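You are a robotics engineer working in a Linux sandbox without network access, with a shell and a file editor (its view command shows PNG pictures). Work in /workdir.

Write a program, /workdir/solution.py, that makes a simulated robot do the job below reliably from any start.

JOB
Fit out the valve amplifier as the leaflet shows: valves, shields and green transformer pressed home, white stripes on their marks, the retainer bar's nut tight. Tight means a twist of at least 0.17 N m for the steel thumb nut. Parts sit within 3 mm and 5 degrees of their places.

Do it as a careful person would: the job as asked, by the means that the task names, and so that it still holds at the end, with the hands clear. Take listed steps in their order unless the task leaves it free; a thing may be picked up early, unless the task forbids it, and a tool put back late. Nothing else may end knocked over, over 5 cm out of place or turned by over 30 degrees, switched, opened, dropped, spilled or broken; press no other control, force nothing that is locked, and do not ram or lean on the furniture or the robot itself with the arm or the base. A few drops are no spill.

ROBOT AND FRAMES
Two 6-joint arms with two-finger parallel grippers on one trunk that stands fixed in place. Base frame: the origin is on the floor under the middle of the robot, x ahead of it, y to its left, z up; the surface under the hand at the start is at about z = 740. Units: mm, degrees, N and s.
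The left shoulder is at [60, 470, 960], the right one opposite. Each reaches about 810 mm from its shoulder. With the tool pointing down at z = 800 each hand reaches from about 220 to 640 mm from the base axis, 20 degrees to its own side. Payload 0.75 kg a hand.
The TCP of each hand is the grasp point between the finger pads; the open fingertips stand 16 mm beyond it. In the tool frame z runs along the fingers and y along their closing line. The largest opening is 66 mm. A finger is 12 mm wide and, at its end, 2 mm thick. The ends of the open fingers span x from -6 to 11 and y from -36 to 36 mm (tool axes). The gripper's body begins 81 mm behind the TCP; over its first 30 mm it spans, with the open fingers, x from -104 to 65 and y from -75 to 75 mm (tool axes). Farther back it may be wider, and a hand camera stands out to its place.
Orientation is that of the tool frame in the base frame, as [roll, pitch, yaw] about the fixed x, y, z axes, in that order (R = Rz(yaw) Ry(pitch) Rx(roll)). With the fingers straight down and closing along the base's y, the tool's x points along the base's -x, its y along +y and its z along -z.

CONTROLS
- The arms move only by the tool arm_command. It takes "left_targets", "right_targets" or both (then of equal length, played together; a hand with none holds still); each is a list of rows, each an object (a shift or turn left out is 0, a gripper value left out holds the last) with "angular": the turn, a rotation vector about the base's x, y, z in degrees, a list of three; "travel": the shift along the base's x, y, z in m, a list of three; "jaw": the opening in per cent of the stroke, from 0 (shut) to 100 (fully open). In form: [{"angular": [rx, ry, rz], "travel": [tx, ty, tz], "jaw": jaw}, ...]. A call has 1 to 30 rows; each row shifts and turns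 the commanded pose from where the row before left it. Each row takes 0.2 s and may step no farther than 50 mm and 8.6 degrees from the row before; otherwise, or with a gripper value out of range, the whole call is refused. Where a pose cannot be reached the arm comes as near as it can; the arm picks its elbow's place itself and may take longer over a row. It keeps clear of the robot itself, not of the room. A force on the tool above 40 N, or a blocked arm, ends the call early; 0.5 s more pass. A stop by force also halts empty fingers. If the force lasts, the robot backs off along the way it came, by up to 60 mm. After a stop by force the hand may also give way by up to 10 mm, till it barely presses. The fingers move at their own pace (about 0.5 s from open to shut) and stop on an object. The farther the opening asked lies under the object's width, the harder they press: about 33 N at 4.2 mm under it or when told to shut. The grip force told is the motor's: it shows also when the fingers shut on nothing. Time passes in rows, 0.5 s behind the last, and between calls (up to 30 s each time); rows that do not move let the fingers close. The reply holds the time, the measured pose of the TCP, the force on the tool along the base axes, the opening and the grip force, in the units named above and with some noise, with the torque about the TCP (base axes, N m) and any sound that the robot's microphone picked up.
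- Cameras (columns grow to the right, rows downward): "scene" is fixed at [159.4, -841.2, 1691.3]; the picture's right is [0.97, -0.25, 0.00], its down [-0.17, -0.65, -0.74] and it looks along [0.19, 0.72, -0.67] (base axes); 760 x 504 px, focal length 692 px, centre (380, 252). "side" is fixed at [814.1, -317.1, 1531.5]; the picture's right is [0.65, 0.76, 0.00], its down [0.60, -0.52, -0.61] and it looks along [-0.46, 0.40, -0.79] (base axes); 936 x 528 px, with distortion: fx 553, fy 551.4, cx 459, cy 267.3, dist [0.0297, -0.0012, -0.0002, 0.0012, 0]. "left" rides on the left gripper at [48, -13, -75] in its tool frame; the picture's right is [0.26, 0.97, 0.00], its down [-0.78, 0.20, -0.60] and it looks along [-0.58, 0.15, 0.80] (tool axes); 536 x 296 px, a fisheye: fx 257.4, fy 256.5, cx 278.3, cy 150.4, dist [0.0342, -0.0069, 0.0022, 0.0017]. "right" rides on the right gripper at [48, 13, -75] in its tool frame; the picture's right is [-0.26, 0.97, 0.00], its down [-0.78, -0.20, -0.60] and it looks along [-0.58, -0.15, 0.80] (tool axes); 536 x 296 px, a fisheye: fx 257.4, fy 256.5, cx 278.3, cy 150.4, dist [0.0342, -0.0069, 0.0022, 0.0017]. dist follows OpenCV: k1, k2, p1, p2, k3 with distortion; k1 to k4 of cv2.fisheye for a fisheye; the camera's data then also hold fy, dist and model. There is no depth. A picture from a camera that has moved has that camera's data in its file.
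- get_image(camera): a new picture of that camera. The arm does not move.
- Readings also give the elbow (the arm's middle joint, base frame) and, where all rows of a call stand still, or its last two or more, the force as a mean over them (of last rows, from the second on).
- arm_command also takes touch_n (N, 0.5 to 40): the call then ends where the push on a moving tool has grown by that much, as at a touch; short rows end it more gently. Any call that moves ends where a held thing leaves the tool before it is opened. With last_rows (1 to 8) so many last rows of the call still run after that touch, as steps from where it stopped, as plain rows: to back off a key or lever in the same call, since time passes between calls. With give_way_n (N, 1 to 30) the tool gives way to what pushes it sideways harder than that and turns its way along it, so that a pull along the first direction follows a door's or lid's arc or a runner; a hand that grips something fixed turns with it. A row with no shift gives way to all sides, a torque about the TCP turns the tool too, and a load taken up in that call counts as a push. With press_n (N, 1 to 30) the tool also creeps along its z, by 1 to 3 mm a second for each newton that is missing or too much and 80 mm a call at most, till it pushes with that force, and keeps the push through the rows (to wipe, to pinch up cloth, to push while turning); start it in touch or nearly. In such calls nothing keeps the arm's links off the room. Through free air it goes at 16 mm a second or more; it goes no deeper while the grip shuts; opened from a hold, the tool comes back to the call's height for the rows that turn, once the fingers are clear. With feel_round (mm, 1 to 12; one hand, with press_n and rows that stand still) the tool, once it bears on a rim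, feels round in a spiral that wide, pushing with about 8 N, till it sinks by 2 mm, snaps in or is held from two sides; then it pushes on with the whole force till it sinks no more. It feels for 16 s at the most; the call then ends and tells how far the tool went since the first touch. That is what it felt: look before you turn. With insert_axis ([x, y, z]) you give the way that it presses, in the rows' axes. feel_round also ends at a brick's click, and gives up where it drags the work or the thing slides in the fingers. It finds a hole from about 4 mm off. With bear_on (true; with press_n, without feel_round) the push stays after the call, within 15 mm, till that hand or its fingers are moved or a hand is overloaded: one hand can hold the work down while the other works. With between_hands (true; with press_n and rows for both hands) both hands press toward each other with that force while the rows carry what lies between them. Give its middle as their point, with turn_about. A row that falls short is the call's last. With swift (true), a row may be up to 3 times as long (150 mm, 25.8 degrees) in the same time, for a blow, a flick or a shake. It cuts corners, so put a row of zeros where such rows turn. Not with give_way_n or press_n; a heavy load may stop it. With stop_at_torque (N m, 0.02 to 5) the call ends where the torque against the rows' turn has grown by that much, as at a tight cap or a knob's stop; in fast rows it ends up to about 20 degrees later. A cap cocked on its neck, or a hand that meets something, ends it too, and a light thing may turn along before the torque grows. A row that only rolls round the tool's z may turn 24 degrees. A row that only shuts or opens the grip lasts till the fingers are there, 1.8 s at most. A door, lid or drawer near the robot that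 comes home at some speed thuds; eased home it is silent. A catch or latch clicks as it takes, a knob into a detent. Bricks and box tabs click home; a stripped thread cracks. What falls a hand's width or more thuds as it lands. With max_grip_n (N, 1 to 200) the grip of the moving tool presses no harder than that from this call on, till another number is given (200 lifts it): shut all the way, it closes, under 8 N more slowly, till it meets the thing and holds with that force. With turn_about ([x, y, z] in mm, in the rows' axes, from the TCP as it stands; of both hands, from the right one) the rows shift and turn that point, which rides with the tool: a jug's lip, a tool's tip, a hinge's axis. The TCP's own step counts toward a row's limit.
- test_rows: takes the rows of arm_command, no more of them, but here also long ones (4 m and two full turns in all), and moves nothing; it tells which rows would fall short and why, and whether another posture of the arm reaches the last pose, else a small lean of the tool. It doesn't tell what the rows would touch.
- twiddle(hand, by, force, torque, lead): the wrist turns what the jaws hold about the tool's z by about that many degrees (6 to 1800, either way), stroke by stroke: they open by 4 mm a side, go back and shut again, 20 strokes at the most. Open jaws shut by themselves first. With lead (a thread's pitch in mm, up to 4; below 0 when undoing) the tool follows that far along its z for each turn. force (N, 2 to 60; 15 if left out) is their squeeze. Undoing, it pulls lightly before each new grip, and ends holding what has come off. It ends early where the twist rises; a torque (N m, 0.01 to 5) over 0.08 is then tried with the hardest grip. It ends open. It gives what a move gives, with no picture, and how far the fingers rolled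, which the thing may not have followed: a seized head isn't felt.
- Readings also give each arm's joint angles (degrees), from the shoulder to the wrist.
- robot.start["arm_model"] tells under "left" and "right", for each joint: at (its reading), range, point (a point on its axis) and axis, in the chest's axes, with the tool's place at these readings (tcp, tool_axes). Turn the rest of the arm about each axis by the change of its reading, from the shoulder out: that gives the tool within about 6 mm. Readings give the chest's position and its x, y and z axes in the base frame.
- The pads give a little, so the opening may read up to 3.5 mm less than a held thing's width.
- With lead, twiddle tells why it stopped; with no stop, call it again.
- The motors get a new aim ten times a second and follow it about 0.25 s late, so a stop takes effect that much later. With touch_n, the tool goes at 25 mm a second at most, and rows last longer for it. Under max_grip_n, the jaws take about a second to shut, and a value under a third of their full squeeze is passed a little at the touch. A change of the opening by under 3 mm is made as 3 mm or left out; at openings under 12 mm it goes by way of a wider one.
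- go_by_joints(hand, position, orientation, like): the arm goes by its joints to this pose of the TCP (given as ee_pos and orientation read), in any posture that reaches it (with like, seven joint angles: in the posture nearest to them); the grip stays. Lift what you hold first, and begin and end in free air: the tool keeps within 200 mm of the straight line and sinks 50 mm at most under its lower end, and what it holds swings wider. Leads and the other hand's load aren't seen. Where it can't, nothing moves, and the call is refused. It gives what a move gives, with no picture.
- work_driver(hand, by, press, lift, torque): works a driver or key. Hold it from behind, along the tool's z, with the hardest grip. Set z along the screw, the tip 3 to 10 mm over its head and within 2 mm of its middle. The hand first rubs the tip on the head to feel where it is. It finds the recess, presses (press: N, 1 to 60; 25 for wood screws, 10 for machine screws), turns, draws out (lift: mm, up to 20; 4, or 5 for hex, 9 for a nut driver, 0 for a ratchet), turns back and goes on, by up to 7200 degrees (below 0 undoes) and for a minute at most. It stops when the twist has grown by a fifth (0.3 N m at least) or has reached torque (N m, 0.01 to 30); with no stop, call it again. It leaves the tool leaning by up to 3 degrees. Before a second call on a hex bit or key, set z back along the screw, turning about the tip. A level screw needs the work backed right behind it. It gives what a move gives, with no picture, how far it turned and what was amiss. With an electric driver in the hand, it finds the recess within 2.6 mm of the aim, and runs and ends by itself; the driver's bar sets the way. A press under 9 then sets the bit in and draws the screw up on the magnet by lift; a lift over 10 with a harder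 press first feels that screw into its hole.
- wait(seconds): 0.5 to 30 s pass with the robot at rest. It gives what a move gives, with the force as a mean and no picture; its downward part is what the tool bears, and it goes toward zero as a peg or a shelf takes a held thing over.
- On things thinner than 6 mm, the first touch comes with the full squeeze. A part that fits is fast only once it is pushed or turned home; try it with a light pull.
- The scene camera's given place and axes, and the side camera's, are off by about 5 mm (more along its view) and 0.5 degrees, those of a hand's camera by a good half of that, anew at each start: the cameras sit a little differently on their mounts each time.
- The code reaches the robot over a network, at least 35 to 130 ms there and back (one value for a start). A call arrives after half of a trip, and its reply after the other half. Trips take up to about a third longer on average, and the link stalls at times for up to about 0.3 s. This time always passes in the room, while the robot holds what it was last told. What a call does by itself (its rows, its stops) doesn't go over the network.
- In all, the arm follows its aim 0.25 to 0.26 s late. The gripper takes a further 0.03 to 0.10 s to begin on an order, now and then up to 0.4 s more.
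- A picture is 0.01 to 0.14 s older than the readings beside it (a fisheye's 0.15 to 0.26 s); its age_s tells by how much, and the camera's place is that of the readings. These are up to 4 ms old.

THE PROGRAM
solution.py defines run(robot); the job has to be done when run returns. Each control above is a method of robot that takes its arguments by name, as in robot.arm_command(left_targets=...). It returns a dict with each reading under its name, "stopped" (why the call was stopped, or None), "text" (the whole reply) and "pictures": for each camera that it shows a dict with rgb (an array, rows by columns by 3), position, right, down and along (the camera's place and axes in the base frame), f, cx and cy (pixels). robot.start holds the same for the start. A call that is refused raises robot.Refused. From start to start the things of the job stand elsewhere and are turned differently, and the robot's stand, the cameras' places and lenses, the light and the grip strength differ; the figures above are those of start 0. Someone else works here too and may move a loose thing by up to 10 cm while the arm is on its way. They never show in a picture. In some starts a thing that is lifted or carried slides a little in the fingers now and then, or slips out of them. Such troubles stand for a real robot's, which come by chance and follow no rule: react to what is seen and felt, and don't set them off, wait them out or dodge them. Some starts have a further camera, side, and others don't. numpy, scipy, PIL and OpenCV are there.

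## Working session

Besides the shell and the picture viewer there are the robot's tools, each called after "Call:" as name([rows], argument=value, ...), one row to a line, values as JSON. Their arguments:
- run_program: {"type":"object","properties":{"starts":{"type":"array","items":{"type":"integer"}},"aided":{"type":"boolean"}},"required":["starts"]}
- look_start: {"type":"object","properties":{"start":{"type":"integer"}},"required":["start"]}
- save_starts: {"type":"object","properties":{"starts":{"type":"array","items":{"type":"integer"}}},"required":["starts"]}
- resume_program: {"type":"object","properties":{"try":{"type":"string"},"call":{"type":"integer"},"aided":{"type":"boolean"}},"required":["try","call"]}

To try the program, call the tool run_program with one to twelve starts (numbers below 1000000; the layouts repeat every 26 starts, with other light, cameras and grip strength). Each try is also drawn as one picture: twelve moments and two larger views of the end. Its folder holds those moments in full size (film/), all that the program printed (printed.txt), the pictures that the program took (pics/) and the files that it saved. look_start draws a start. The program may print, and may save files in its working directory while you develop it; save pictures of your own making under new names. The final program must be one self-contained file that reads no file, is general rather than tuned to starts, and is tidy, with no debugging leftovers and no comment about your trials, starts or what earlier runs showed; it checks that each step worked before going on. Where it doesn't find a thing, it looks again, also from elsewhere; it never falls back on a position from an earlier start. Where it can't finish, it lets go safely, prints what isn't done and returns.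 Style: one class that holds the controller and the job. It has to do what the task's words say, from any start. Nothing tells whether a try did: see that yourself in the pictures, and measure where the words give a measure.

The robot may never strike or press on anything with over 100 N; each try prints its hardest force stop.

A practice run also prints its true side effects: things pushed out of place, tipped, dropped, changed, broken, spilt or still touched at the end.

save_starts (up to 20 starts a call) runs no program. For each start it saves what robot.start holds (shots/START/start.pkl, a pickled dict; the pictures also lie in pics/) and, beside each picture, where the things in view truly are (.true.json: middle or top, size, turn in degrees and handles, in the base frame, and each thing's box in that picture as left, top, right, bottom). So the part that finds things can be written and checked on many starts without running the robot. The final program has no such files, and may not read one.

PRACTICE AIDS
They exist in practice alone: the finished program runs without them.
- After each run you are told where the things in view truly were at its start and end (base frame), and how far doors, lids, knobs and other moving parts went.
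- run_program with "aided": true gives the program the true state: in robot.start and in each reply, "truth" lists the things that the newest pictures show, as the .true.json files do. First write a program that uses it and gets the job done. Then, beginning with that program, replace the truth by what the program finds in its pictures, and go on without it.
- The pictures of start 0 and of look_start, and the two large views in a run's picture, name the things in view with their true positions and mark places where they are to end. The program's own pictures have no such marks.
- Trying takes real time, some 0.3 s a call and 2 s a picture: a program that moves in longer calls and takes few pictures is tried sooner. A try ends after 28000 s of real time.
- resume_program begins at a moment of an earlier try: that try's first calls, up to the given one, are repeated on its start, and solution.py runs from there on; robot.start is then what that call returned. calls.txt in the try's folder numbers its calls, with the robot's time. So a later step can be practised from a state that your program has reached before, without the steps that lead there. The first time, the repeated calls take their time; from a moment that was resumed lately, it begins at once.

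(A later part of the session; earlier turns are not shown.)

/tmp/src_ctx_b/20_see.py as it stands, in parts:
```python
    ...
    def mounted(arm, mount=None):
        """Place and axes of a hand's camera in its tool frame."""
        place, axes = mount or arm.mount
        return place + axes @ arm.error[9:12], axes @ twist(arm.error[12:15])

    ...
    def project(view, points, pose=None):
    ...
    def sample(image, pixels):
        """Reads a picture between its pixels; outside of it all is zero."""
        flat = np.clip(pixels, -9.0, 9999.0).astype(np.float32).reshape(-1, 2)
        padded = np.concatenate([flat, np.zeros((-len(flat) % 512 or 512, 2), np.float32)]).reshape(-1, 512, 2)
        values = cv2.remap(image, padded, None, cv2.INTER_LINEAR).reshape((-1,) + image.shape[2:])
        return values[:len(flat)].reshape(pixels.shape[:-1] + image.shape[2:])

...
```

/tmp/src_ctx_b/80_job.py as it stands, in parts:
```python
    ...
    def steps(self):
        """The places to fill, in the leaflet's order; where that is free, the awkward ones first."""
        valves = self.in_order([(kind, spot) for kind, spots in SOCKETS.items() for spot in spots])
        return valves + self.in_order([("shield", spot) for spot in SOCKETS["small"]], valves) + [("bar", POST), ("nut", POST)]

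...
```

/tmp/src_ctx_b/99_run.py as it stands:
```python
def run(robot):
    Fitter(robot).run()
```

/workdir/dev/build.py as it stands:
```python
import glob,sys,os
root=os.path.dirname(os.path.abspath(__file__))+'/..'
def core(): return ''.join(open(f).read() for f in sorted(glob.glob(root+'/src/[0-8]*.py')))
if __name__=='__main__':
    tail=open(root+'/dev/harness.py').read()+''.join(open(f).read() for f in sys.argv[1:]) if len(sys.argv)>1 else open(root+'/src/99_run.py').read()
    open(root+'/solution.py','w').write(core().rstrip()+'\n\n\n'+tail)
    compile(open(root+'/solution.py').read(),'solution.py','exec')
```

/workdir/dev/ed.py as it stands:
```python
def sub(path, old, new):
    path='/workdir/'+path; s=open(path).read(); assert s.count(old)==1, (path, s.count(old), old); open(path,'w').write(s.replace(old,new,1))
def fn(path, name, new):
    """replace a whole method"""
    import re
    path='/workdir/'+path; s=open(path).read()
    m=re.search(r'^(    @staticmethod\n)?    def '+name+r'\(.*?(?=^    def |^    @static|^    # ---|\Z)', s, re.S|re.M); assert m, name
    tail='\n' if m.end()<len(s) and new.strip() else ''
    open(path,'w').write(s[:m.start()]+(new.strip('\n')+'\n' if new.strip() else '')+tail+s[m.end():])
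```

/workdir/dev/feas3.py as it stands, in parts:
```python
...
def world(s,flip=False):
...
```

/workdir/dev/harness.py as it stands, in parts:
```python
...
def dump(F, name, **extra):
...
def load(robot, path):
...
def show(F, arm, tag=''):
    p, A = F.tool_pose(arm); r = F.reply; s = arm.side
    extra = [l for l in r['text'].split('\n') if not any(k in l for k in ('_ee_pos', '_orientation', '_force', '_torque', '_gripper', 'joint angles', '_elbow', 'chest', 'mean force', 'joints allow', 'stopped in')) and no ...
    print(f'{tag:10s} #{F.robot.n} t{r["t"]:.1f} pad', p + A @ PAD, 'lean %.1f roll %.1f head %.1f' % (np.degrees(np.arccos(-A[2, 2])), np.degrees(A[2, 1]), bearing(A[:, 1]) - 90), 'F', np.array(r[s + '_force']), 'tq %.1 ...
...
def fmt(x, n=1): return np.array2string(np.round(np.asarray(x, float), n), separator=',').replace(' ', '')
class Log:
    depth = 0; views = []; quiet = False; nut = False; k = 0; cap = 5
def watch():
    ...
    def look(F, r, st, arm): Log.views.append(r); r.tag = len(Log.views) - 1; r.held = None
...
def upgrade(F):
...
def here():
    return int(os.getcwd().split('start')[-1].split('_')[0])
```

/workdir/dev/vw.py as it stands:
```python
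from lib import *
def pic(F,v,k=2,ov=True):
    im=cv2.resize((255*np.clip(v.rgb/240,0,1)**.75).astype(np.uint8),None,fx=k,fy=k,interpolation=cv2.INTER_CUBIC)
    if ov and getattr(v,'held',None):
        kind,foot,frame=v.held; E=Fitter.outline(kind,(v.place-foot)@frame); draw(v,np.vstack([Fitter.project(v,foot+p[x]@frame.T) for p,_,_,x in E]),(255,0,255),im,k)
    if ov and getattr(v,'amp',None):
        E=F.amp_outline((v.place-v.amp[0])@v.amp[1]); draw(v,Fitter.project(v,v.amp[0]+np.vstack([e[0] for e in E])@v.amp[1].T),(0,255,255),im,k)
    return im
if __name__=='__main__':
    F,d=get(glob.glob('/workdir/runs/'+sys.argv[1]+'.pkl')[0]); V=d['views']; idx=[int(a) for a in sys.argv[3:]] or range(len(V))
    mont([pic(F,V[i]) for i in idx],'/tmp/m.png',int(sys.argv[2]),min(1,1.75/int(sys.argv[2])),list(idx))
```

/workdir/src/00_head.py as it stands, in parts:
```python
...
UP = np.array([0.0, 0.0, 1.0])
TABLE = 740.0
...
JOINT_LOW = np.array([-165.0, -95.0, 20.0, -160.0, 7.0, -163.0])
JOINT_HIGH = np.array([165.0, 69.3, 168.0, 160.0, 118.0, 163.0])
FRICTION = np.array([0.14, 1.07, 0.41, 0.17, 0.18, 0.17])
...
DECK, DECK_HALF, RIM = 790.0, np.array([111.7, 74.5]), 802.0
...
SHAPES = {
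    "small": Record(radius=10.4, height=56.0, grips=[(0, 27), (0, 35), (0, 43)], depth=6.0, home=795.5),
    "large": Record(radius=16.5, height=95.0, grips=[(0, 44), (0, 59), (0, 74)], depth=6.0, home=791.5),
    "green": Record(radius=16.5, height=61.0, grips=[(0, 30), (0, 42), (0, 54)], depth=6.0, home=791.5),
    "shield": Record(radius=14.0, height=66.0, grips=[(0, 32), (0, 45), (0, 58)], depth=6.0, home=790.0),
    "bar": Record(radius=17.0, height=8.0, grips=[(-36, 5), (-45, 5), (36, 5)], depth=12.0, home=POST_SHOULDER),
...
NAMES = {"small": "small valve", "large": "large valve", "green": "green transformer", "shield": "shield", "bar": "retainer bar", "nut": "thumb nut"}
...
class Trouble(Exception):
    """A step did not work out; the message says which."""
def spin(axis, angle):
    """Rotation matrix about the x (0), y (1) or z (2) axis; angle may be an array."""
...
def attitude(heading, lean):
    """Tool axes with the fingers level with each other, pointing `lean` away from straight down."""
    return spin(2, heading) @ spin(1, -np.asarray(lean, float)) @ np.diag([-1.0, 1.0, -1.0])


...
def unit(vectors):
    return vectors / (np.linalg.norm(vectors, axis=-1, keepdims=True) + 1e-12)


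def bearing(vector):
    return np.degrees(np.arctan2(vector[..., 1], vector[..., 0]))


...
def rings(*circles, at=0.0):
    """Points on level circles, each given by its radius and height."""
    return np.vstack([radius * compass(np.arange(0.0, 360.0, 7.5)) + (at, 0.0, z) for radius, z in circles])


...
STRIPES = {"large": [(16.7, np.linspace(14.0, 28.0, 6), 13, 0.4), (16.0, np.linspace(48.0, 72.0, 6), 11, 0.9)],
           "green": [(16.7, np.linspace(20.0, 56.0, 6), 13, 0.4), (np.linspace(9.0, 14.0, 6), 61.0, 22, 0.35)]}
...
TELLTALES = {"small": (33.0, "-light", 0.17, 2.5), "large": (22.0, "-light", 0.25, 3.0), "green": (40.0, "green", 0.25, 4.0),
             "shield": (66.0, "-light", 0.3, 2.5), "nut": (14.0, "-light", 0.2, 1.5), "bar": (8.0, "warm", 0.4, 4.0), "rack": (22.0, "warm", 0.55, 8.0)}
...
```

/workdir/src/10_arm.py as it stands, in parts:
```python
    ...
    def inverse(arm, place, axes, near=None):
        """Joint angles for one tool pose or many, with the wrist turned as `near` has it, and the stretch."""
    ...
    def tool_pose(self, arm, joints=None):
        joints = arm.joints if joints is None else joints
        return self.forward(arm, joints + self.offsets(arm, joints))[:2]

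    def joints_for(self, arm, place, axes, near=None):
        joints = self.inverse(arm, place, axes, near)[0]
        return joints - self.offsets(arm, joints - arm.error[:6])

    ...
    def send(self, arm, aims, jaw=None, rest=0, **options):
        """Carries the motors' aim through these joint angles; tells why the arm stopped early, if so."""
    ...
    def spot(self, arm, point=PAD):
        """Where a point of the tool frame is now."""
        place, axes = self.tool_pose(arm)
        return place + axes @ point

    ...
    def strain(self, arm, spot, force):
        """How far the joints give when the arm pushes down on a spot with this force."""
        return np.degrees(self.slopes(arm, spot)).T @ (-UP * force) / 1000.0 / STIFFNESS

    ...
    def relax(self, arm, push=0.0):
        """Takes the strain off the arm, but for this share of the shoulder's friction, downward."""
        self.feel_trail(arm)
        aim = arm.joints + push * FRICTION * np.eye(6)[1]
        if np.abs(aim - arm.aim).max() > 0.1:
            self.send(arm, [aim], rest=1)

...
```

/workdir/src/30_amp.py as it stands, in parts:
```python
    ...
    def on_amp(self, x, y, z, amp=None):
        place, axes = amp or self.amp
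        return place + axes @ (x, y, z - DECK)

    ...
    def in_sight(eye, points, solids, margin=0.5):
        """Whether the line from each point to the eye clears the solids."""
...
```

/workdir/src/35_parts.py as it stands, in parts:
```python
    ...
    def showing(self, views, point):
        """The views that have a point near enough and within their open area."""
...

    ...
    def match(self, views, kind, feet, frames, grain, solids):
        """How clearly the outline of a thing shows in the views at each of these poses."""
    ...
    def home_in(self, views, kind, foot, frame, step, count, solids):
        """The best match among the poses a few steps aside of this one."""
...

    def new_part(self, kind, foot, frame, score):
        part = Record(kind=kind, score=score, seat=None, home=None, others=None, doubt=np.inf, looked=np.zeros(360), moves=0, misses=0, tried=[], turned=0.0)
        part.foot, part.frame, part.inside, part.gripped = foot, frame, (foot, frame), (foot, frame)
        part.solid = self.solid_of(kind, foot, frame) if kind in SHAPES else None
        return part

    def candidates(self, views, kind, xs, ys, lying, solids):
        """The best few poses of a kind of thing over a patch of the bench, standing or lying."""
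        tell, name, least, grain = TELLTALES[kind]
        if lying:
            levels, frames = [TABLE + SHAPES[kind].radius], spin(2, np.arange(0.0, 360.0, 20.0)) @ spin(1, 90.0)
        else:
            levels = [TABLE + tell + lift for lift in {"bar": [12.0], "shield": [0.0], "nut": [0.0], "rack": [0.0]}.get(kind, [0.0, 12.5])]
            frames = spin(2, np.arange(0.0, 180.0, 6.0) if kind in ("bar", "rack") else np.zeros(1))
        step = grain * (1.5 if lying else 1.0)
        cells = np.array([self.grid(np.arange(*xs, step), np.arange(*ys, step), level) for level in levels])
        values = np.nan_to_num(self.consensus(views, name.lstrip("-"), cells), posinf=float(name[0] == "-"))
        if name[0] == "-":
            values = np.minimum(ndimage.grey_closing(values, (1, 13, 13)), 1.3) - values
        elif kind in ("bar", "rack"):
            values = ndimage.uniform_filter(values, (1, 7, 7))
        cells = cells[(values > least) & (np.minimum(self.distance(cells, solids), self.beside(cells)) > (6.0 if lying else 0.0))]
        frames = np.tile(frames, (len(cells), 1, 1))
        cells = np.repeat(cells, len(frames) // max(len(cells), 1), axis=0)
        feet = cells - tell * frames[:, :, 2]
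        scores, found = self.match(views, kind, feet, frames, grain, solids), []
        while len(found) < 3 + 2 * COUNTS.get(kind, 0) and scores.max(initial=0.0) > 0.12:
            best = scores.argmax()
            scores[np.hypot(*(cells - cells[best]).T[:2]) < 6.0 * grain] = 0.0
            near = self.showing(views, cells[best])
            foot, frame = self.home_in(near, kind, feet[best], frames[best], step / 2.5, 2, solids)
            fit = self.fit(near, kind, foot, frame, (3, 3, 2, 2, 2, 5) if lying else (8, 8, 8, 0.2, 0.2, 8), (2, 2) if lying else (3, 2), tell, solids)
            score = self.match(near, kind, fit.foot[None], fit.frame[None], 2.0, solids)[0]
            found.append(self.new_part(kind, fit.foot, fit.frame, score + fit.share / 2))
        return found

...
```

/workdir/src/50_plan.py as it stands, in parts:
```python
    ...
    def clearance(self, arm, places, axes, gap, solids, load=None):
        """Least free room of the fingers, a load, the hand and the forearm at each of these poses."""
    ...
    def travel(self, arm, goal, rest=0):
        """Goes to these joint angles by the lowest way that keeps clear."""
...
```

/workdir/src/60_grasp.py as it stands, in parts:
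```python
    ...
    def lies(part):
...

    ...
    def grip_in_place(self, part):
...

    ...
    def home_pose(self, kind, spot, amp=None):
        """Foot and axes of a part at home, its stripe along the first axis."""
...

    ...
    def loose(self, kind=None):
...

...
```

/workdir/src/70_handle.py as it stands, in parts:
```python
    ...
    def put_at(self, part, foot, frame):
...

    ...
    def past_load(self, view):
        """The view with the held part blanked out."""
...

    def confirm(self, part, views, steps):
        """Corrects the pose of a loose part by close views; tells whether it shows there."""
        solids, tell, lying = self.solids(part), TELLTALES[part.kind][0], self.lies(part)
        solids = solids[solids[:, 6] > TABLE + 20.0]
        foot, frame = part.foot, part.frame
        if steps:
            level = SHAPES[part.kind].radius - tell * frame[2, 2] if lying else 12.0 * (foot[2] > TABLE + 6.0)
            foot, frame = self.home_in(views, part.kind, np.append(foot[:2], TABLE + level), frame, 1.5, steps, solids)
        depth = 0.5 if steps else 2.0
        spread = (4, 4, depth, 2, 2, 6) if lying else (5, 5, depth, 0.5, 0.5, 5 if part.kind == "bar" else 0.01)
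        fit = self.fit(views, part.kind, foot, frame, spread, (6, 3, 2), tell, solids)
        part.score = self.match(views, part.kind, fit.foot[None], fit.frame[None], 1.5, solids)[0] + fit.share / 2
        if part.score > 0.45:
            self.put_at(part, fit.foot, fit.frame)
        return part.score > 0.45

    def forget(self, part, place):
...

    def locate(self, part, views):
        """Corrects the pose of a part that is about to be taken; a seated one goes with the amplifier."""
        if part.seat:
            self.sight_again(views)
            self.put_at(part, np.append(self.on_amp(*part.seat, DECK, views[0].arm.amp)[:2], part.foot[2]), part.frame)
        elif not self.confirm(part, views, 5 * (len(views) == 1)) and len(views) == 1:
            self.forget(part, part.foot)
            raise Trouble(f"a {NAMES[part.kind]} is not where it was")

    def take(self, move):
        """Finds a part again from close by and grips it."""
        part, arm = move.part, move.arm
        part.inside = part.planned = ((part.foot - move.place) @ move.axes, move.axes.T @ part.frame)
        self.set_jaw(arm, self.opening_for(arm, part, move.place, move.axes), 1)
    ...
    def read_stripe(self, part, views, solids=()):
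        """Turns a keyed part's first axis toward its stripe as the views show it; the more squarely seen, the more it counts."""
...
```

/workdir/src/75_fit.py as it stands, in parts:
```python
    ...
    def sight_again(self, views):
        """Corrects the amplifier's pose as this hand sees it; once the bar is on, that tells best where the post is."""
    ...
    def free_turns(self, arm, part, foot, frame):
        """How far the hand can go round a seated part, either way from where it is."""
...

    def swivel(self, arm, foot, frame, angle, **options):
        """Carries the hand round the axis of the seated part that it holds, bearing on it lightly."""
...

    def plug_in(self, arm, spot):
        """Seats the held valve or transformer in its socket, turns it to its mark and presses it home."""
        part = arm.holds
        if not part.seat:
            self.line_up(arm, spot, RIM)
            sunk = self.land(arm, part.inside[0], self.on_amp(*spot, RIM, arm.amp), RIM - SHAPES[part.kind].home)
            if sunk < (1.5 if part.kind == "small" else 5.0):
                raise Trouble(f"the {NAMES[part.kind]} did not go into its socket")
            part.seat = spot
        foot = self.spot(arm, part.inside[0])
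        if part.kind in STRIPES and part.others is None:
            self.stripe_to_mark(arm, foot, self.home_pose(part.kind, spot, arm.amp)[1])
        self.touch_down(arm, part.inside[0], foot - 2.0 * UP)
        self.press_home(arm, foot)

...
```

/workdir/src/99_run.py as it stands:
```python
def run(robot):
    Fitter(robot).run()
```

```bash
cd /workdir/dev; export PYTHONPATH=$PYTHONPATH:.; rm -rf /tmp/src_ctx_c; cp -r ../src /tmp/src_ctx_c; cat > /tmp/ed1.py <<'E'
from ed import *
sub('src/35_parts.py','''    def new_part(self''','''    def refine(self, views, kind, foot, frame, step, count, spread, reaches, solids):
        """A thing's pose and score from a guess that may be some steps off; one that lies is also tried end for end."""
        guesses, fits = [(foot, frame)], []
        if count and frame[2, 2] < 0.7:
            guesses.append((foot + (SHAPES[kind].height + 5.0) * frame[:, 2], spin(2, 180.0) @ frame))
        for guess in guesses:
            fit = self.fit(views, kind, *(self.home_in(views, kind, *guess, step, count, solids) if count else guess), spread, reaches, TELLTALES[kind][0], solids)
            fit.score = self.match(views, kind, fit.foot[None], fit.frame[None], 2.0 if len(views) > 2 else 1.5, solids)[0] + fit.share / 2
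            fits.append(fit)
        return max(fits, key=lambda fit: fit.score)

    def new_part(self''')
sub('src/35_parts.py','''            near = self.showing(views, cells[best])
            foot, frame = self.home_in(near, kind, feet[best], frames[best], step / 2.5, 2, solids)
            fit = self.fit(near, kind, foot, frame, (3, 3, 2, 2, 2, 5) if lying else (8, 8, 8, 0.2, 0.2, 8), (2, 2) if lying else (3, 2), tell, solids)
            score = self.match(near, kind, fit.foot[None], fit.frame[None], 2.0, solids)[0]
            found.append(self.new_part(kind, fit.foot, fit.frame, score + fit.share / 2))
''','''            how = (4, (3, 3, 2, 2, 2, 5), (2, 2)) if lying else (2, (8, 8, 8, 0.2, 0.2, 8), (3, 2))
            fit = self.refine(self.showing(views, cells[best]), kind, feet[best], frames[best], step / 2.5, *how, solids)
            found.append(self.new_part(kind, fit.foot, fit.frame, fit.score))
''')
fn('src/70_handle.py','confirm','''
    def confirm(self, part, views, steps):
        """Corrects the pose of a loose part by close views; tells whether it shows there."""
        solids, foot, lying = self.solids(part), part.foot, self.lies(part)
        if steps:
            level = SHAPES[part.kind].radius - TELLTALES[part.kind][0] * part.frame[2, 2] if lying else 12.0 * (foot[2] > TABLE + 6.0)
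            foot = np.append(foot[:2], TABLE + level)
        depth = 0.5 if steps else 2.0
        spread = (4, 4, depth, 2, 2, 6) if lying else (5, 5, depth, 0.5, 0.5, 5 if part.kind == "bar" else 0.01)
        fit = self.refine(views, part.kind, foot, part.frame, 1.5, steps, spread, (6, 3, 2), solids[solids[:, 6] > TABLE + 20.0])
        part.score = fit.score
        if part.score > 0.45:
            self.put_at(part, fit.foot, fit.frame)
        return part.score > 0.45
''')
fn('src/70_handle.py','locate','''
    def locate(self, part, views):
        """Corrects the pose of a part that is about to be taken; a seated one goes with the amplifier."""
        axis = part.frame[:, 2]
        if part.seat:
            self.sight_again(views)
            self.put_at(part, np.append(self.on_amp(*part.seat, DECK, views[0].arm.amp)[:2], part.foot[2]), part.frame)
        elif not self.confirm(part, views, 5 * (len(views) == 1)) and len(views) == 1:
            self.forget(part, part.foot)
            raise Trouble(f"a {NAMES[part.kind]} is not where it was")
        elif axis @ part.frame[:, 2] < 0.0:
            raise Trouble(f"a {NAMES[part.kind]} lies the other way round")
''')
fn('src/70_handle.py','vantage','''
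    def best_view(self, arm, places, axes, worth, points, solids):
        """Of some tool poses, the clear one that shows most of these points and is worth most besides."""
        view, camera = self.past_load(Record(**{**vars(arm.view), "gap": arm.gap})), self.mounted(arm)
        seen = self.sample(cv2.erode(view.layers["open"], np.ones((13, 13)), borderValue=0), self.project(view, (points - places[:, None]) @ axes, camera))
        eyes = np.repeat(places + axes @ camera[0], len(points), axis=0)
        seen *= self.in_sight(eyes, np.tile(points, (len(places), 1)), solids).reshape(seen.shape)
        joints, stretch = self.inverse(arm, places, axes)
        score = np.minimum(seen.mean(1), 0.95) + worth
        score -= 9.0 * ((stretch > 599.0) | (joints[:, 4] < 9.0) | np.any((joints < JOINT_LOW) | (joints > JOINT_HIGH), axis=1))
        best = np.argsort(-score)[:300]
        room = self.clearance(arm, places[best], axes[best], arm.gap, self.solids(arm.holds), arm.holds and arm.holds.cloud)
        score = score[best] - 0.05 * np.maximum(10.0 - room, 0.0)
        best = best[score.argmax()]
        return Record(arm=arm, score=score.max(), joints=self.joints_for(arm, places[best], axes[best]))

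    def vantage(self, arm, place, axes, points, solids):
        """Joint angles near a tool pose, and no lower, from which the camera sees most of these points."""
        ways = np.meshgrid(np.arange(-30.0, 151.0, 15.0), np.arange(-60.0, 61.0, 20.0), np.arange(0.0, 61.0, 20.0), np.arange(0.0, 37.0, 12.0))
        ways = np.stack(ways, -1).reshape(-1, 4)
        places, axes = place + ways[:, :3] @ spin(2, bearing(axes[:, 1]) + 90.0).T, axes @ spin(1, ways[:, 3])
        return self.best_view(arm, places, axes, -np.linalg.norm(ways * (1, 1, 1, 2.5), axis=1) / 500.0, points, solids).joints

    def lookout(self, part):
        """The best view, for either hand, of the side of a fitted part on which its mark lies."""
        foot, frame = self.home_pose(part.kind, part.seat)
        ways = np.meshgrid(np.arange(-60.0, 61.0, 15.0), np.arange(33.0, 70.0, 9.0), (130.0, 165.0, 200.0), np.arange(0.0, 360.0, 22.5), np.arange(-15.0, 61.0, 15.0))
        turn, rise, far, heading, lean = (way.ravel() for way in ways)
        stripe = np.outer(STRIPES[part.kind][0][1], UP) + (17.0, 0.0, 0.0)
        points = foot + np.vstack([stripe, stripe, rings((24.0, 30.0), (24.0, 60.0))[::8], rings((45.0, 12.0))[::8]]) @ frame.T
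        eyes, axes = foot + 35.0 * UP + far[:, None] * (frame @ spin(2, turn) @ spin(1, -rise))[..., 0], attitude(heading, lean)
        worth = 0.5 * np.cos(np.radians(turn)) - far / 700.0 - np.abs(lean - 20.0) / 600.0 - rise / 300.0
        views = [self.best_view(arm, eyes - axes @ self.mounted(arm)[0], axes, worth - np.linalg.norm(eyes - self.spot(arm), axis=1) / 3000.0, points, self.solids(part))
                 for arm in self.arms.values() if not arm.holds]
        return max(views, key=lambda view: view.score)
''')
sub('src/75_fit.py','''    def plug_in(self''','''    def stripe_miss(self, part):
        """Looks at a fitted part from the side of its mark; gives how far the stripe is off it, if that shows."""
        view, solids = self.lookout(part), self.solids(part)
        arm, arm.amp = view.arm, self.amp
        self.travel(arm, view.joints, rest=3)
        views = [self.look(arm)]
        self.sight_again(views)
        foot, frame = self.home_pose(part.kind, part.seat, arm.amp)
        fit = self.fit(views, part.kind, foot, frame, (2.0, 2.0, 1.0, 1.0, 1.0, 0.01), (4, 2, 2), TELLTALES[part.kind][0], solids)
        seen = self.new_part(part.kind, fit.foot, fit.frame, fit.share)
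        self.read_stripe(seen, views, solids)
        return bearing(frame.T @ seen.frame[:, 0]) if np.isfinite(seen.doubt) else None

    def plug_in(self''')
E
python3 /tmp/ed1.py; cat > t18.py <<'E'
from lib import *
from feas3 import world
for s in map(int,sys.argv[1:]):
    F=world(s)
    for k,q in F.steps()[:6]:
        p=F.loose(k)[0]; F.put_at(p,*F.home_pose(k,q)); p.home=p.seat=q
    for p in F.parts:
        if p.kind in STRIPES:
            t0=time.process_time(); v=F.lookout(p); P,A=F.tool_pose(v.arm,v.joints); e=(P+A@F.mounted(v.arm)[0]-p.foot-35*UP)@p.frame
            print(s,'yaw %.0f'%bearing(F.amp[1][:,0]),p.kind,p.seat,v.arm.side,'%.2f'%v.score,'turn %.0f rise %.0f far %.0f'%(bearing(e),np.degrees(np.arcsin(unit(e)[2])),np.linalg.norm(e)),fmt(v.joints,0),'%.1fs'%(time.process_time()-t0))
E
python3 t18.py 0 1 2 3 4 5 6 7 8 9 10 11 12 13
```

```text
0 yaw -93 large (0.0, 41.0) left 0.95 turn -15 rise 33 far 165 [50.,29.,90.,-23.,36.,43.] 2.6s
0 yaw -93 large (74.0, 41.0) right 0.98 turn 15 rise 33 far 130 [52.,40.,73.,-22.,42.,43.] 2.5s
0 yaw -93 green (80.0, -41.0) right 0.99 turn -0 rise 33 far 130 [60.,40.,74.,-15.,59.,66.] 2.6s
1 yaw 76 large (0.0, 41.0) left 0.90 turn 15 rise 51 far 165 [34.,56.,33.,8.,104.,-145.] 2.3s
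1 yaw 76 large (74.0, 41.0) left 0.94 turn 30 rise 42 far 130 [25.,44.,62.,6.,87.,-157.] 2.4s
1 yaw 76 green (80.0, -41.0) left 0.90 turn 15 rise 51 far 130 [27.,60.,31.,0.,89.,-153.] 2.4s
2 yaw -89 large (74.0, 41.0) left 0.97 turn 15 rise 33 far 130 [50.,43.,69.,-13.,60.,56.] 2.3s
2 yaw -89 large (0.0, 41.0) left 0.97 turn -15 rise 42 far 130 [40.,22.,102.,-19.,28.,32.] 2.4s
2 yaw -89 green (80.0, -41.0) left 0.99 turn 0 rise 33 far 130 [57.,30.,91.,-16.,51.,66.] 2.5s
3 yaw -89 large (74.0, 41.0) right 0.96 turn 15 rise 33 far 130 [52.,59.,38.,-17.,58.,35.] 2.3s
3 yaw -89 large (0.0, 41.0) left 0.96 turn -15 rise 42 far 130 [40.,34.,82.,-14.,37.,27.] 2.4s
3 yaw -89 green (80.0, -41.0) left 0.98 turn 0 rise 33 far 130 [54.,42.,69.,-14.,60.,60.] 2.4s
4 yaw -89 large (0.0, 41.0) left 0.94 turn -15 rise 42 far 130 [51.,37.,76.,-21.,42.,41.] 2.3s
4 yaw -89 large (74.0, 41.0) right 0.99 turn 15 rise 33 far 130 [51.,35.,83.,-23.,37.,44.] 2.4s
4 yaw -89 green (80.0, -41.0) right 1.00 turn 15 rise 33 far 130 [56.,31.,91.,-11.,47.,41.] 2.5s
5 yaw 88 large (0.0, 41.0) right 0.82 turn -15 rise 51 far 165 [38.,54.,41.,12.,76.,126.] 2.8s
5 yaw 88 large (74.0, 41.0) left 0.92 turn 15 rise 42 far 130 [43.,54.,45.,0.,81.,-137.] 2.5s
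5 yaw 88 green (80.0, -41.0) left 0.81 turn -0 rise 60 far 130 [41.,58.,36.,-5.,72.,-161.] 2.6s
6 yaw -85 large (74.0, 41.0) left 0.95 turn 0 rise 33 far 130 [45.,46.,63.,-26.,52.,58.] 2.4s
6 yaw -85 large (0.0, 41.0) left 0.94 turn -15 rise 42 far 165 [36.,27.,89.,-12.,36.,21.] 2.2s
6 yaw -85 green (80.0, -41.0) left 1.01 turn 0 rise 33 far 130 [49.,41.,71.,-13.,58.,56.] 2.2s
7 yaw 170 large (0.0, 41.0) left 0.97 turn -0 rise 42 far 165 [28.,35.,75.,16.,69.,-90.] 2.4s
7 yaw 170 large (74.0, 41.0) left 1.02 turn 15 rise 33 far 130 [30.,21.,107.,40.,43.,-88.] 2.3s
7 yaw 170 green (80.0, -41.0) left 1.07 turn -0 rise 33 far 130 [23.,23.,105.,19.,54.,-101.] 2.4s
8 yaw 73 large (0.0, 41.0) left 0.82 turn -0 rise 60 far 165 [41.,48.,50.,-5.,68.,-160.] 2.3s
8 yaw 73 large (74.0, 41.0) left 0.86 turn 30 rise 51 far 130 [29.,56.,37.,7.,100.,-150.] 2.3s
8 yaw 73 green (80.0, -41.0) left 0.84 turn -0 rise 60 far 130 [29.,61.,31.,4.,74.,163.] 2.3s
9 yaw -93 large (74.0, 41.0) right 0.97 turn 15 rise 33 far 130 [55.,44.,67.,-22.,46.,45.] 2.3s
9 yaw -93 large (0.0, 41.0) left 0.96 turn -15 rise 33 far 165 [49.,24.,98.,-24.,33.,43.] 2.3s
9 yaw -93 green (80.0, -41.0) right 0.98 turn -0 rise 33 far 130 [62.,44.,67.,-15.,63.,68.] 2.3s
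10 yaw -13 large (74.0, 41.0) right 0.89 turn -15 rise 33 far 200 [29.,51.,45.,21.,61.,-44.] 2.2s
10 yaw -13 large (0.0, 41.0) right 0.92 turn -15 rise 33 far 200 [37.,45.,57.,8.,66.,-33.] 2.3s
10 yaw -13 green (80.0, -41.0) right 1.00 turn -15 rise 33 far 130 [26.,53.,49.,23.,57.,-50.] 2.3s
11 yaw -65 large (74.0, 41.0) left 0.91 turn 0 rise 33 far 130 [47.,62.,32.,-29.,77.,74.] 2.2s
11 yaw -65 large (0.0, 41.0) left 0.96 turn -15 rise 42 far 130 [41.,36.,77.,-27.,46.,57.] 2.3s
11 yaw -65 green (80.0, -41.0) right 0.98 turn 15 rise 33 far 130 [48.,58.,39.,-1.,68.,4.] 2.2s
12 yaw -90 large (74.0, 41.0) right 0.96 turn 15 rise 33 far 130 [53.,56.,42.,-18.,56.,37.] 2.3s
12 yaw -90 large (0.0, 41.0) left 0.94 turn -15 rise 42 far 165 [41.,32.,80.,-6.,54.,21.] 2.4s
12 yaw -90 green (80.0, -41.0) left 0.98 turn 15 rise 33 far 130 [56.,45.,64.,-14.,63.,62.] 2.4s
13 yaw -86 large (0.0, 41.0) left 0.93 turn -15 rise 42 far 130 [48.,51.,50.,-15.,52.,32.] 2.3s
13 yaw -86 large (74.0, 41.0) right 0.99 turn 15 rise 33 far 130 [43.,41.,72.,-16.,40.,31.] 2.4s
13 yaw -86 green (80.0, -41.0) right 1.01 turn 15 rise 33 far 130 [47.,35.,83.,-8.,49.,30.] 2.5s
```

```bash
cd /workdir/dev; export PYTHONPATH=$PYTHONPATH:.; cat > /tmp/ed2.py <<'E'
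from ed import *
fn('src/70_handle.py','best_view','''
    def best_view(self, arm, places, axes, worth, points, solids):
        """Of some tool poses, the clear one that shows most of these points and is worth most besides."""
        view, camera = self.past_load(Record(**{**vars(arm.view), "gap": arm.gap})), self.mounted(arm)
        seen = self.sample(cv2.erode(view.layers["open"], np.ones((13, 13)), borderValue=0), self.project(view, (points - places[:, None]) @ axes, camera))
        joints, stretch = self.inverse(arm, places, axes)
        worth = worth - 9.0 * ((stretch > 599.0) | (joints[:, 4] < 9.0) | np.any((joints < JOINT_LOW) | (joints > JOINT_HIGH), axis=1))
        best = np.argsort(-np.minimum(seen.mean(1), 0.95) - worth)[:1500]
        eyes = np.repeat(places[best] + axes[best] @ camera[0], len(points), axis=0)
        seen[best] *= self.in_sight(eyes, np.tile(points, (len(best), 1)), solids).reshape(len(best), -1)
        score = np.minimum(seen.mean(1), 0.95) + worth
        best = best[np.argsort(-score[best])[:200]]
        room = self.clearance(arm, places[best], axes[best], arm.gap, self.solids(arm.holds), arm.holds and arm.holds.cloud)
        score = score[best] - 0.05 * np.maximum(10.0 - room, 0.0)
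        best = best[score.argmax()]
        return Record(arm=arm, score=score.max(), joints=self.joints_for(arm, places[best], axes[best]))
''')
E
python3 /tmp/ed2.py; python3 t18.py 5 8; cat > e19.py <<'E'
def checkpoint(robot):
    import glob, re
    t = robot.start['t']; best = None
    for p in sorted(glob.glob(f'/workdir/runs/*_start{here()}/printed.txt'), reverse=True):
        for name, call, tt in re.findall(r'dump (\S+) call (\d+) t (\S+)', open(p).read()):
            if abs(float(tt) - t) < .051: return load(robot, os.path.dirname(p) + f'/{name}.pkl')
def yaws(F):
    F.robot.get_image(camera='scene')
    return ' '.join(f"{t['name'][:9]} {fmt(t['centre'], 0)} {t['yaw']} ~{t['tilt']}" for t in F.robot.truth if t['name'][:5] in ('large', 'green') or 'ampl' in t['name'])
def run(robot):
    watch(); F, d = checkpoint(robot); upgrade(F); del d
    try:
        print(yaws(F)); worst = (0, None)
        for p in F.parts:
            if p.home and p.kind in STRIPES:
                m = F.stripe_miss(p); print('MISS', p.kind, p.seat, m, 'fit', Log.fit.share, fmt(Log.fit.change)); Log.views[-1].held = (p.kind, Log.fit.foot, Log.fit.frame)
                worst = max(worst, (abs(m or 0), p), key=lambda e: e[0])
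        p = worst[1]; mv = F.grip_in_place(p); arm = mv.arm; F.take(mv); print('took', yaws(F))
        foot = F.spot(arm, p.inside[0]); frame = F.home_pose(p.kind, p.seat, arm.amp)[1]; print(F.free_turns(arm, p, foot, frame))
        for a in (-4, -4, 8, -4):
            F.swivel(arm, foot, frame, a); show(F, arm, 'sw'); print(yaws(F))
        F.relax(arm); print(yaws(F))
        base = arm.joints
        for f in (3, 6, 9, 12, 15, 18, 21, 24):
            F.send(arm, [base + F.strain(arm, foot, -f) - FRICTION * (0, 1, 0, 0, 0, 0)], rest=2); show(F, arm, f'pull{f}'); print(fmt(F.spot(arm, p.inside[0]) - foot), yaws(F))
            if 'heard' in F.reply['text']: break
    except Exception:
        traceback.print_exc()
    dump(F, 'x', views=Log.views)
E
python3 build.py e19.py
```

```text
5 yaw 88 large (0.0, 41.0) right 0.82 turn -15 rise 51 far 165 [38.,54.,41.,12.,76.,126.] 0.4s
5 yaw 88 large (74.0, 41.0) left 0.92 turn 15 rise 42 far 130 [43.,54.,45.,0.,81.,-137.] 0.4s
5 yaw 88 green (80.0, -41.0) left 0.81 turn -0 rise 60 far 130 [41.,58.,36.,-5.,72.,-161.] 0.4s
8 yaw 73 large (0.0, 41.0) left 0.82 turn -0 rise 60 far 165 [41.,48.,50.,-5.,68.,-160.] 0.4s
8 yaw 73 large (74.0, 41.0) left 0.86 turn 30 rise 51 far 130 [29.,56.,37.,7.,100.,-150.] 0.4s
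8 yaw 73 green (80.0, -41.0) left 0.84 turn -0 rise 60 far 130 [29.,61.,31.,4.,74.,163.] 0.4s
```

Call:
resume_program(try="044_start4", call=488, aided=true)

```text
start 4: the program ran to its end; ended at 819 s after 3 calls; force stops 0; side effects: none; picture: runs/045_start4/film.png
truly, at the start (base frame, mm): valve amplifier middle [443.0, 32.0, 822.0], turned -89.0 degrees; retainer bar middle [311.0, -213.0, 756.0], turned -95.0 degrees; large valve middle [577.0, -50.0, 787.0], turned -12.0 degrees; large valve middle [623.0, -200.0, 787.0], turned -35.0 degrees; small valve middle [573.0, 5.0, 768.0], turned -175.0 degrees; small valve middle [323.0, -129.0, 750.0], turned -164.0 degrees; small valve middle [269.0, -30.0, 768.0], turned 47.0 degrees; green transformer middle [390.0, -205.0, 781.0], turned -69.0 degrees; valve shield middle [338.0, -73.0, 773.0], turned 17.0 degrees; valve shield middle [306.0, 76.0, 773.0], turned -37.0 degrees; valve shield middle [318.0, 21.0, 773.0], turned 84.0 degrees; steel thumb nut middle [285.0, -86.0, 747.0], turned 180.0 degrees; orange block middle [410.0, 213.0, 765.0], turned -94.0 degrees; short cream block middle [330.0, 213.0, 752.0], turned -90.0 degrees; teal block middle [410.0, 287.0, 777.0], turned -98.0 degrees; orange block middle [490.0, 213.0, 765.0], turned -88.0 degrees
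truly, at the end (base frame, mm): valve amplifier middle [443.0, 32.0, 822.0], turned -89.0 degrees; retainer bar middle [310.0, -213.0, 756.0], turned -95.0 degrees; large valve middle [483.0, 33.0, 840.0], turned -85.0 degrees; large valve middle [484.0, -41.0, 840.0], turned -89.0 degrees; small valve middle [400.0, 57.0, 824.0], turned 173.0 degrees; small valve middle [277.0, -51.0, 754.0], turned 29.0 degrees; small valve middle [401.0, 5.0, 824.0], turned -167.0 degrees; green transformer middle [402.0, -49.0, 823.0], turned -89.0 degrees; valve shield middle [338.0, -73.0, 773.0], turned 17.0 degrees; valve shield middle [306.0, 76.0, 773.0], turned -37.0 degrees; valve shield middle [318.0, 21.0, 773.0], turned 84.0 degrees; steel thumb nut middle [285.0, -86.0, 747.0], turned 180.0 degrees; valve rack middle [466.0, -180.0, 751.0], turned -94.0 degrees; wooden rest middle [311.0, -212.0, 746.0], turned -4.0 degrees; orange block middle [410.0, 213.0, 765.0], turned -94.0 degrees; short cream block middle [330.0, 213.0, 752.0], turned -90.0 degrees
valve amp [443.,32.,822.] -89.0 ~0 large val [483.,33.,840.] -85.0 ~0 large val [484.,-41.,840.] -89.0 ~0 green tra [402.,-49.,823.] -89.0 ~0
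Traceback (most recent call last):
  File "solution.py", line 2297, in run
    m = F.stripe_miss(p); print('MISS', p.kind, p.seat, m, 'fit', Log.fit.share, fmt(Log.fit.change)); Log.views[-1].held = (p.kind, Log.fit.foot, Log.fit.frame)
  File "solution.py", line 1829, in stripe_miss
    self.sight_again(views)
    ~~~~~~~~~~~~~~~~^^^^^^^
  File "solution.py", line 2206, in g
    m = after(self, r, st, *a, **k)
  File "solution.py", line 2231, in sg
    return f'fit {Log.fit.share:.2f} share {Log.sight.share:.2f} n {Log.sight.count} off {fmt(r[0] - F.amp[0])} {fmt(untwist(r[1] @ F.amp[1].T))}' + err(F, views[-1].arm, r)
                  ^^^^^^^
AttributeError: type object 'Log' has no attribute 'fit'
dump x call 491 t 818.6
```

```bash
cd /workdir/dev; export PYTHONPATH=$PYTHONPATH:.; sed -i 's/k = 0; cap = 5/k = 0; cap = 5; fit = Record(share=0., change=np.zeros(6))/' harness.py; python3 build.py e19.py
```

```text
(no output)
```

Call:
resume_program(try="044_start4", call=488, aided=true)

```text
start 4: the program ran to its end; ended at 862 s after 48 calls; force stops 0; side effects: va large0 is still touched; picture: runs/046_start4/film.png
truly, at the start (base frame, mm): valve amplifier middle [443.0, 32.0, 822.0], turned -89.0 degrees; retainer bar middle [311.0, -213.0, 756.0], turned -95.0 degrees; large valve middle [577.0, -50.0, 787.0], turned -12.0 degrees; large valve middle [623.0, -200.0, 787.0], turned -35.0 degrees; small valve middle [573.0, 5.0, 768.0], turned -175.0 degrees; small valve middle [323.0, -129.0, 750.0], turned -164.0 degrees; small valve middle [269.0, -30.0, 768.0], turned 47.0 degrees; green transformer middle [390.0, -205.0, 781.0], turned -69.0 degrees; valve shield middle [338.0, -73.0, 773.0], turned 17.0 degrees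; valve shield middle [306.0, 76.0, 773.0], turned -37.0 degrees; valve shield middle [318.0, 21.0, 773.0], turned 84.0 degrees; steel thumb nut middle [285.0, -86.0, 747.0], turned 180.0 degrees; orange block middle [410.0, 213.0, 765.0], turned -94.0 degrees; short cream block middle [330.0, 213.0, 752.0], turned -90.0 degrees; teal block middle [410.0, 287.0, 777.0], turned -98.0 degrees; orange block middle [490.0, 213.0, 765.0], turned -88.0 degrees
truly, at the end (base frame, mm): valve amplifier middle [443.0, 32.0, 822.0], turned -89.0 degrees; retainer bar middle [310.0, -213.0, 756.0], turned -95.0 degrees; large valve middle [495.0, 17.0, 909.0], turned -87.0 degrees; large valve middle [484.0, -41.0, 840.0], turned -89.0 degrees; small valve middle [400.0, 57.0, 824.0], turned 173.0 degrees; small valve middle [277.0, -51.0, 754.0], turned 29.0 degrees; small valve middle [401.0, 5.0, 824.0], turned -167.0 degrees; green transformer middle [402.0, -49.0, 823.0], turned -89.0 degrees; valve shield middle [338.0, -73.0, 773.0], turned 17.0 degrees; valve shield middle [306.0, 76.0, 773.0], turned -37.0 degrees; valve shield middle [318.0, 21.0, 773.0], turned 84.0 degrees; steel thumb nut middle [285.0, -86.0, 747.0], turned 180.0 degrees; tall brown block middle [570.0, 213.0, 790.0], turned -86.0 degrees; orange block middle [490.0, 213.0, 765.0], turned -88.0 degrees; orange block middle [410.0, 213.0, 765.0], turned -94.0 degrees; valve rack middle [466.0, -180.0, 751.0], turned -94.0 degrees
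89.0 ~0 green tra [402.,-49.,823.] -89.0 ~0
pull3      #521 t853.9 pad [482.26  37.34 856.58] lean 25.4 roll 0.2 head -85.0 F [-5.2  4.1 -7.6] tq -3.3 -2.5 Tz 0.16 Tt -0.08 gap 31.6 32.1  
[-0.6,0.2,5.4] valve amp [443.,32.,822.] -89.0 ~0 large val [482.,33.,845.] -89.0 ~1 large val [484.,-41.,840.] -89.0 ~0 green tra [402.,-49.,823.] -89.0 ~0
pull6      #523 t855.1 pad [482.65  37.33 857.27] lean 25.5 roll 0.2 head -84.8 F [ 5.1 -4.7 -7.3] tq -4.8 -1.8 Tz -0.07 Tt -0.02 gap 31.6 32.0  
[-0.3,0.1,6.1] valve amp [443.,32.,822.] -89.0 ~0 large val [482.,32.,845.] -88.0 ~1 large val [484.,-41.,840.] -89.0 ~0 green tra [402.,-49.,823.] -89.0 ~0
pull9      #525 t856.3 pad [485.66  34.09 871.66] lean 26.9 roll 1.4 head -84.4 F [ 0.2 -0.9 -6.7] tq -3.9 -2.1 Tz -0.02 Tt -0.03 gap 31.6 31.6  
[4.1,-4.5,20.5] valve amp [443.,32.,822.] -89.0 ~0 large val [486.,29.,860.] -88.0 ~2 large val [484.,-41.,840.] -89.0 ~0 green tra [402.,-49.,823.] -89.0 ~0
pull12     #527 t857.5 pad [487.67  30.98 879.62] lean 27.9 roll 1.8 head -84.3 F [ 0.3  0.2 -6.8] tq -3.9 -2.2 Tz -0.07 Tt 0.05 gap 31.6 32.2  
[6.7,-8.6,28.5] valve amp [443.,32.,822.] -89.0 ~0 large val [488.,26.,868.] -88.0 ~2 large val [484.,-41.,840.] -89.0 ~0 green tra [402.,-49.,823.] -89.0 ~0
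pull15     #529 t858.8 pad [490.2   29.31 889.06] lean 28.8 roll 2.5 head -84.0 F [ 1.1 -0.5 -7.6] tq -4.5 -2.4 Tz -0.09 Tt -0.02 gap 31.6 31.4  
[10.1,-11.,38.] valve amp [443.,32.,822.] -89.0 ~0 large val [490.,24.,877.] -88.0 ~3 large val [484.,-41.,840.] -89.0 ~0 green tra [402.,-49.,823.] -89.0 ~0
pull18     #531 t860.0 pad [491.73  26.34 900.2 ] lean 30.2 roll 3.1 head -83.7 F [ 8.3 -7.6 -5. ] tq -4.4 -1.1 Tz -0.14 Tt 0.01 gap 31.6 31.9  
[12.3,-15.3,49.3] valve amp [443.,32.,822.] -89.0 ~0 large val [492.,21.,888.] -88.0 ~5 large val [484.,-41.,840.] -89.0 ~0 green tra [402.,-49.,823.] -89.0 ~0
pull21     #533 t861.2 pad [493.25  25.23 910.25] lean 31.2 roll 3.8 head -83.6 F [ 9.9 -8.9 -5.1] tq -4.7 -0.9 Tz -0.10 Tt -0.02 gap 31.6 32.0  
[14.7,-17.3,59.5] valve amp [443.,32.,822.] -89.0 ~0 large val [494.,19.,899.] -87.0 ~6 large val [484.,-41.,840.] -89.0 ~0 green tra [402.,-49.,823.] -89.0 ~0
pull24     #535 t862.4 pad [494.48  22.68 920.29] lean 32.6 roll 4.4 head -83.1 F [11.4 -8.7 -2.1] tq -3.3 -0.1 Tz -0.12 Tt 0.07 gap 31.6 31.9  
[16.8,-21.1,69.7] valve amp [443.,32.,822.] -89.0 ~0 large val [495.,17.,909.] -87.0 ~7 large val [484.,-41.,840.] -89.0 ~0 green tra [402.,-49.,823.] -89.0 ~0
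dump x call 536 t 862.4
```

```bash
cd /workdir; cut -c1-250 runs/046_start4/printed.txt | head -50; cd dev; export PYTHONPATH=$PYTHONPATH:.; python3 vw.py '046_start4/x' 2 0 1 2 3
```

```text
valve amp [443.,32.,822.] -89.0 ~0 large val [483.,33.,840.] -85.0 ~0 large val [484.,-41.,840.] -89.0 ~0 green tra [402.,-49.,823.] -89.0 ~0
  #491 sight_again(0) fit 0.00 share 0.85 n 167 off [0.4,-0.5,0.1] [0.,-0.3,0.1]
  #491 read_stripe(0) doubt 1.8 dir 179.9 true (-179.0, 0)
MISS green (80.0, -41.0) -2.0231855802837666 fit 0.8958333333333334 [0.7,0.2,-0.1,0.3,0.,0.,-0.1]
  #493 sight_again(0) fit 0.90 share 0.80 n 49 off [-0.9,-0.3,0.3] [-0.3,-0.3,-0.2]
  #493 read_stripe(0) doubt 1.9 dir -173.6 true (-175.0, 0)
MISS large (0.0, 41.0) 4.713846300445943 fit 0.8378378378378378 [0.6,-0.1,0.1,-0.2,-0.3,-0.,-0.2,0.1,0.2]
  #495 sight_again(0) fit 0.84 share 0.78 n 93 off [-0.4,-0.3,-0.3] [0.5,-0.6,0.1]
  #495 read_stripe(0) doubt 0.9 dir -178.9 true (-179.0, 0)
MISS large (74.0, 41.0) -0.8627106343150815 fit 0.875 [0.6,-0.,0.4,0.,0.1,0.,-0.2,0.1,0.1]
  #500 sight_again(0) fit 0.88 share 0.64 n 87 off [0.7,-0.1,0.7] [0.1,0.,0.]
  #506 settle(1) MISS [-0.1,0.1,2.6]
  #507 sight_again(0) fit 0.88 share 0.57 n 142 off [0.6,0.2,0.2] [0.,-0.1,-0.]
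  #507 read_stripe(0) doubt 1.2 dir -178.1 true (-175.0, 0)
took valve amp [443.,32.,822.] -89.0 ~0 large val [483.,33.,840.] -85.0 ~0 large val [484.,-41.,840.] -89.0 ~0 green tra [402.,-49.,823.] -89.0 ~0
(np.float64(-36.0), np.float64(56.0))
   HEARD 511 ['heard: pop']
   SUSPECTS [('large', (0.0, 41.0))]
  #511 swivel(1) -4.0 turn -4.2 off [-0.5,0.1,0.3] Tz 0.14
sw         #511 t847.9 pad [482.44  37.16 851.48] lean 25.3 roll 0.1 head -84.6 F [-16.6  13.4   2. ] tq 3.1 -1.0 Tz 0.14 Tt 0.00 gap 31.6 31.8  heard: pop
valve amp [443.,32.,822.] -89.0 ~0 large val [482.,33.,840.] -88.0 ~1 large val [484.,-41.,840.] -89.0 ~0 green tra [402.,-49.,823.] -89.0 ~0
  #513 swivel(1) -4.0 turn -8.0 off [-0.3,0.1,0.3] Tz 0.14
sw         #513 t849.1 pad [482.57  37.03 851.49] lean 25.1 roll 0.2 head -88.5 F [-17.1  13.3   2.8] tq 3.6 -0.7 Tz 0.14 Tt -0.01 gap 31.6 32.6  
valve amp [443.,32.,822.] -89.0 ~0 large val [482.,33.,840.] -92.0 ~1 large val [484.,-41.,840.] -89.0 ~0 green tra [402.,-49.,823.] -89.0 ~0
  #515 swivel(1) 8.0 turn -0.3 off [-0.4,0.2,0.4] Tz 0.02
sw         #515 t850.5 pad [482.45  37.39 851.56] lean 25.5 roll 0.3 head -80.8 F [ 9.  -8.7 -1.6] tq -1.8 0.8 Tz 0.02 Tt -0.07 gap 31.6 31.4  
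valve amp [443.,32.,822.] -89.0 ~0 large val [482.,33.,840.] -84.0 ~1 large val [484.,-41.,840.] -89.0 ~0 green tra [402.,-49.,823.] -89.0 ~0
  #517 swivel(1) -4.0 turn -4.2 off [-1.,0.6,1.5] Tz 0.17
sw         #517 t851.7 pad [481.84  37.74 852.67] lean 25.4 roll 0.2 head -84.7 F [-14.7  11.    2.9] tq 3.4 -0.4 Tz 0.17 Tt -0.03 gap 31.6 32.0  
valve amp [443.,32.,822.] -89.0 ~0 large val [482.,33.,841.] -88.0 ~1 large val [484.,-41.,840.] -89.0 ~0 green tra [402.,-49.,823.] -89.0 ~0
valve amp [443.,32.,822.] -89.0 ~0 large val [482.,33.,841.] -88.0 ~1 large val [484.,-41.,840.] -89.0 ~0 green tra [402.,-49.,823.] -89.0 ~0
pull3      #521 t853.9 pad [482.26  37.34 856.58] lean 25.4 roll 0.2 head -85.0 F [-5.2  4.1 -7.6] tq -3.3 -2.5 Tz 0.16 Tt -0.08 gap 31.6 32.1  
[-0.6,0.2,5.4] valve amp [443.,32.,822.] -89.0 ~0 large val [482.,33.,845.] -89.0 ~1 large val [484.,-41.,840.] -89.0 ~0 green tra [402.,-49.,823.] -89.0 ~0
pull6      #523 t855.1 pad [482.65  37.33 857.27] lean 25.5 roll 0.2 head -84.8 F [ 5.1 -4.7 -7.3] tq -4.8 -1.8 Tz -0.07 Tt -0.02 gap 31.6 32.0  
[-0.3,0.1,6.1] valve amp [443.,32.,822.] -89.0 ~0 large val [482.,32.,845.] -88.0 ~1 large val [484.,-41.,840.] -89.0 ~0 green tra [402.,-49.,823.] -89.0 ~0
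pull9      #525 t856.3 pad [485.66  34.09 871.66] lean 26.9 roll 1.4 head -84.4 F [ 0.2 -0.9 -6.7] tq -3.9 -2.1 Tz -0.02 Tt -0.03 gap 31.6 31.6  
[4.1,-4.5,20.5] valve amp [443.,32.,822.] -89.0 ~0 large val [486.,29.,860.] -88.0 ~2 large val [484.,-41.,840.] -89.0 ~0 green tra [402.,-49.,823.] -89.0 ~0
pull12     #527 t857.5 pad [487.67  30.98 879.62] lean 27.9 roll 1.8 head -84.3 F [ 0.3  0.2 -6.8] tq -3.9 -2.2 Tz -0.07 Tt 0.05 gap 31.6 32.2  
[6.7,-8.6,28.5] valve amp [443.,32.,822.] -89.0 ~0 large val [488.,26.,868.] -88.0 ~2 large val [484.,-41.,840.] -89.0 ~0 green tra [402.,-49.,823.] -89.0 ~0
pull15     #529 t858.8 pad [490.2   29.31 889.06] lean 28.8 roll 2.5 head -84.0 F [ 1.1 -0.5 -7.6] tq -4.5 -2.4 Tz -0.09 Tt -0.02 gap 31.6 31.4  
[10.1,-11.,38.] valve amp [443.,32.,822.] -89.0 ~0 large val [490.,24.,877.] -88.0 ~3 large val [484.,-41.,840.] -89.0 ~0 green tra [402.,-49.,823.] -89.0 ~0
pull18     #531 t860.0 pad [491.73  26.34 900.2 ] lean 30.2 roll 3.1 head -83.7 F [ 8.3 -7.6 -5. ] tq -4.4 -1.1 Tz -0.14 Tt 0.01 gap 31.6 31.9  
[12.3,-15.3,49.3] valve amp [443.,32.,822.] -89.0 ~0 large val [492.,21.,888.] -88.0 ~5 large val [484.,-41.,840.] -89.0 ~0 green tra [402.,-49.,823.] -89.0 ~0
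pull21     #533 t861.2 pad [493.25  25.23 910.25] lean 31.2 roll 3.8 head -83.6 F [ 9.9 -8.9 -5.1] tq -4.7 -0.9 Tz -0.10 Tt -0.02 gap 31.6 32.0  
[14.7,-17.3,59.5] valve amp [443.,32.,822.] -89.0 ~0 large val [494.,19.,899.] -87.0 ~6 large val [484.,-41.,840.] -89.0 ~0 green tra [402.,-49.,823.] -89.0 ~0
pull24     #535 t862.4 pad [494.48  22.68 920.29] lean 32.6 roll 4.4 head -83.1 F [11.4 -8.7 -2.1] tq -3.3 -0.1 Tz -0.12 Tt 0.07 gap 31.6 31.9  
[16.8,-21.1,69.7] valve amp [443.,32.,822.] -89.0 ~0 large val [495.,17.,909.] -87.0 ~7 large val [484.,-41.,840.] -89.0 ~0 green tra [402.,-49.,823.] -89.0 ~0
dump x call 536 t 862.4
```

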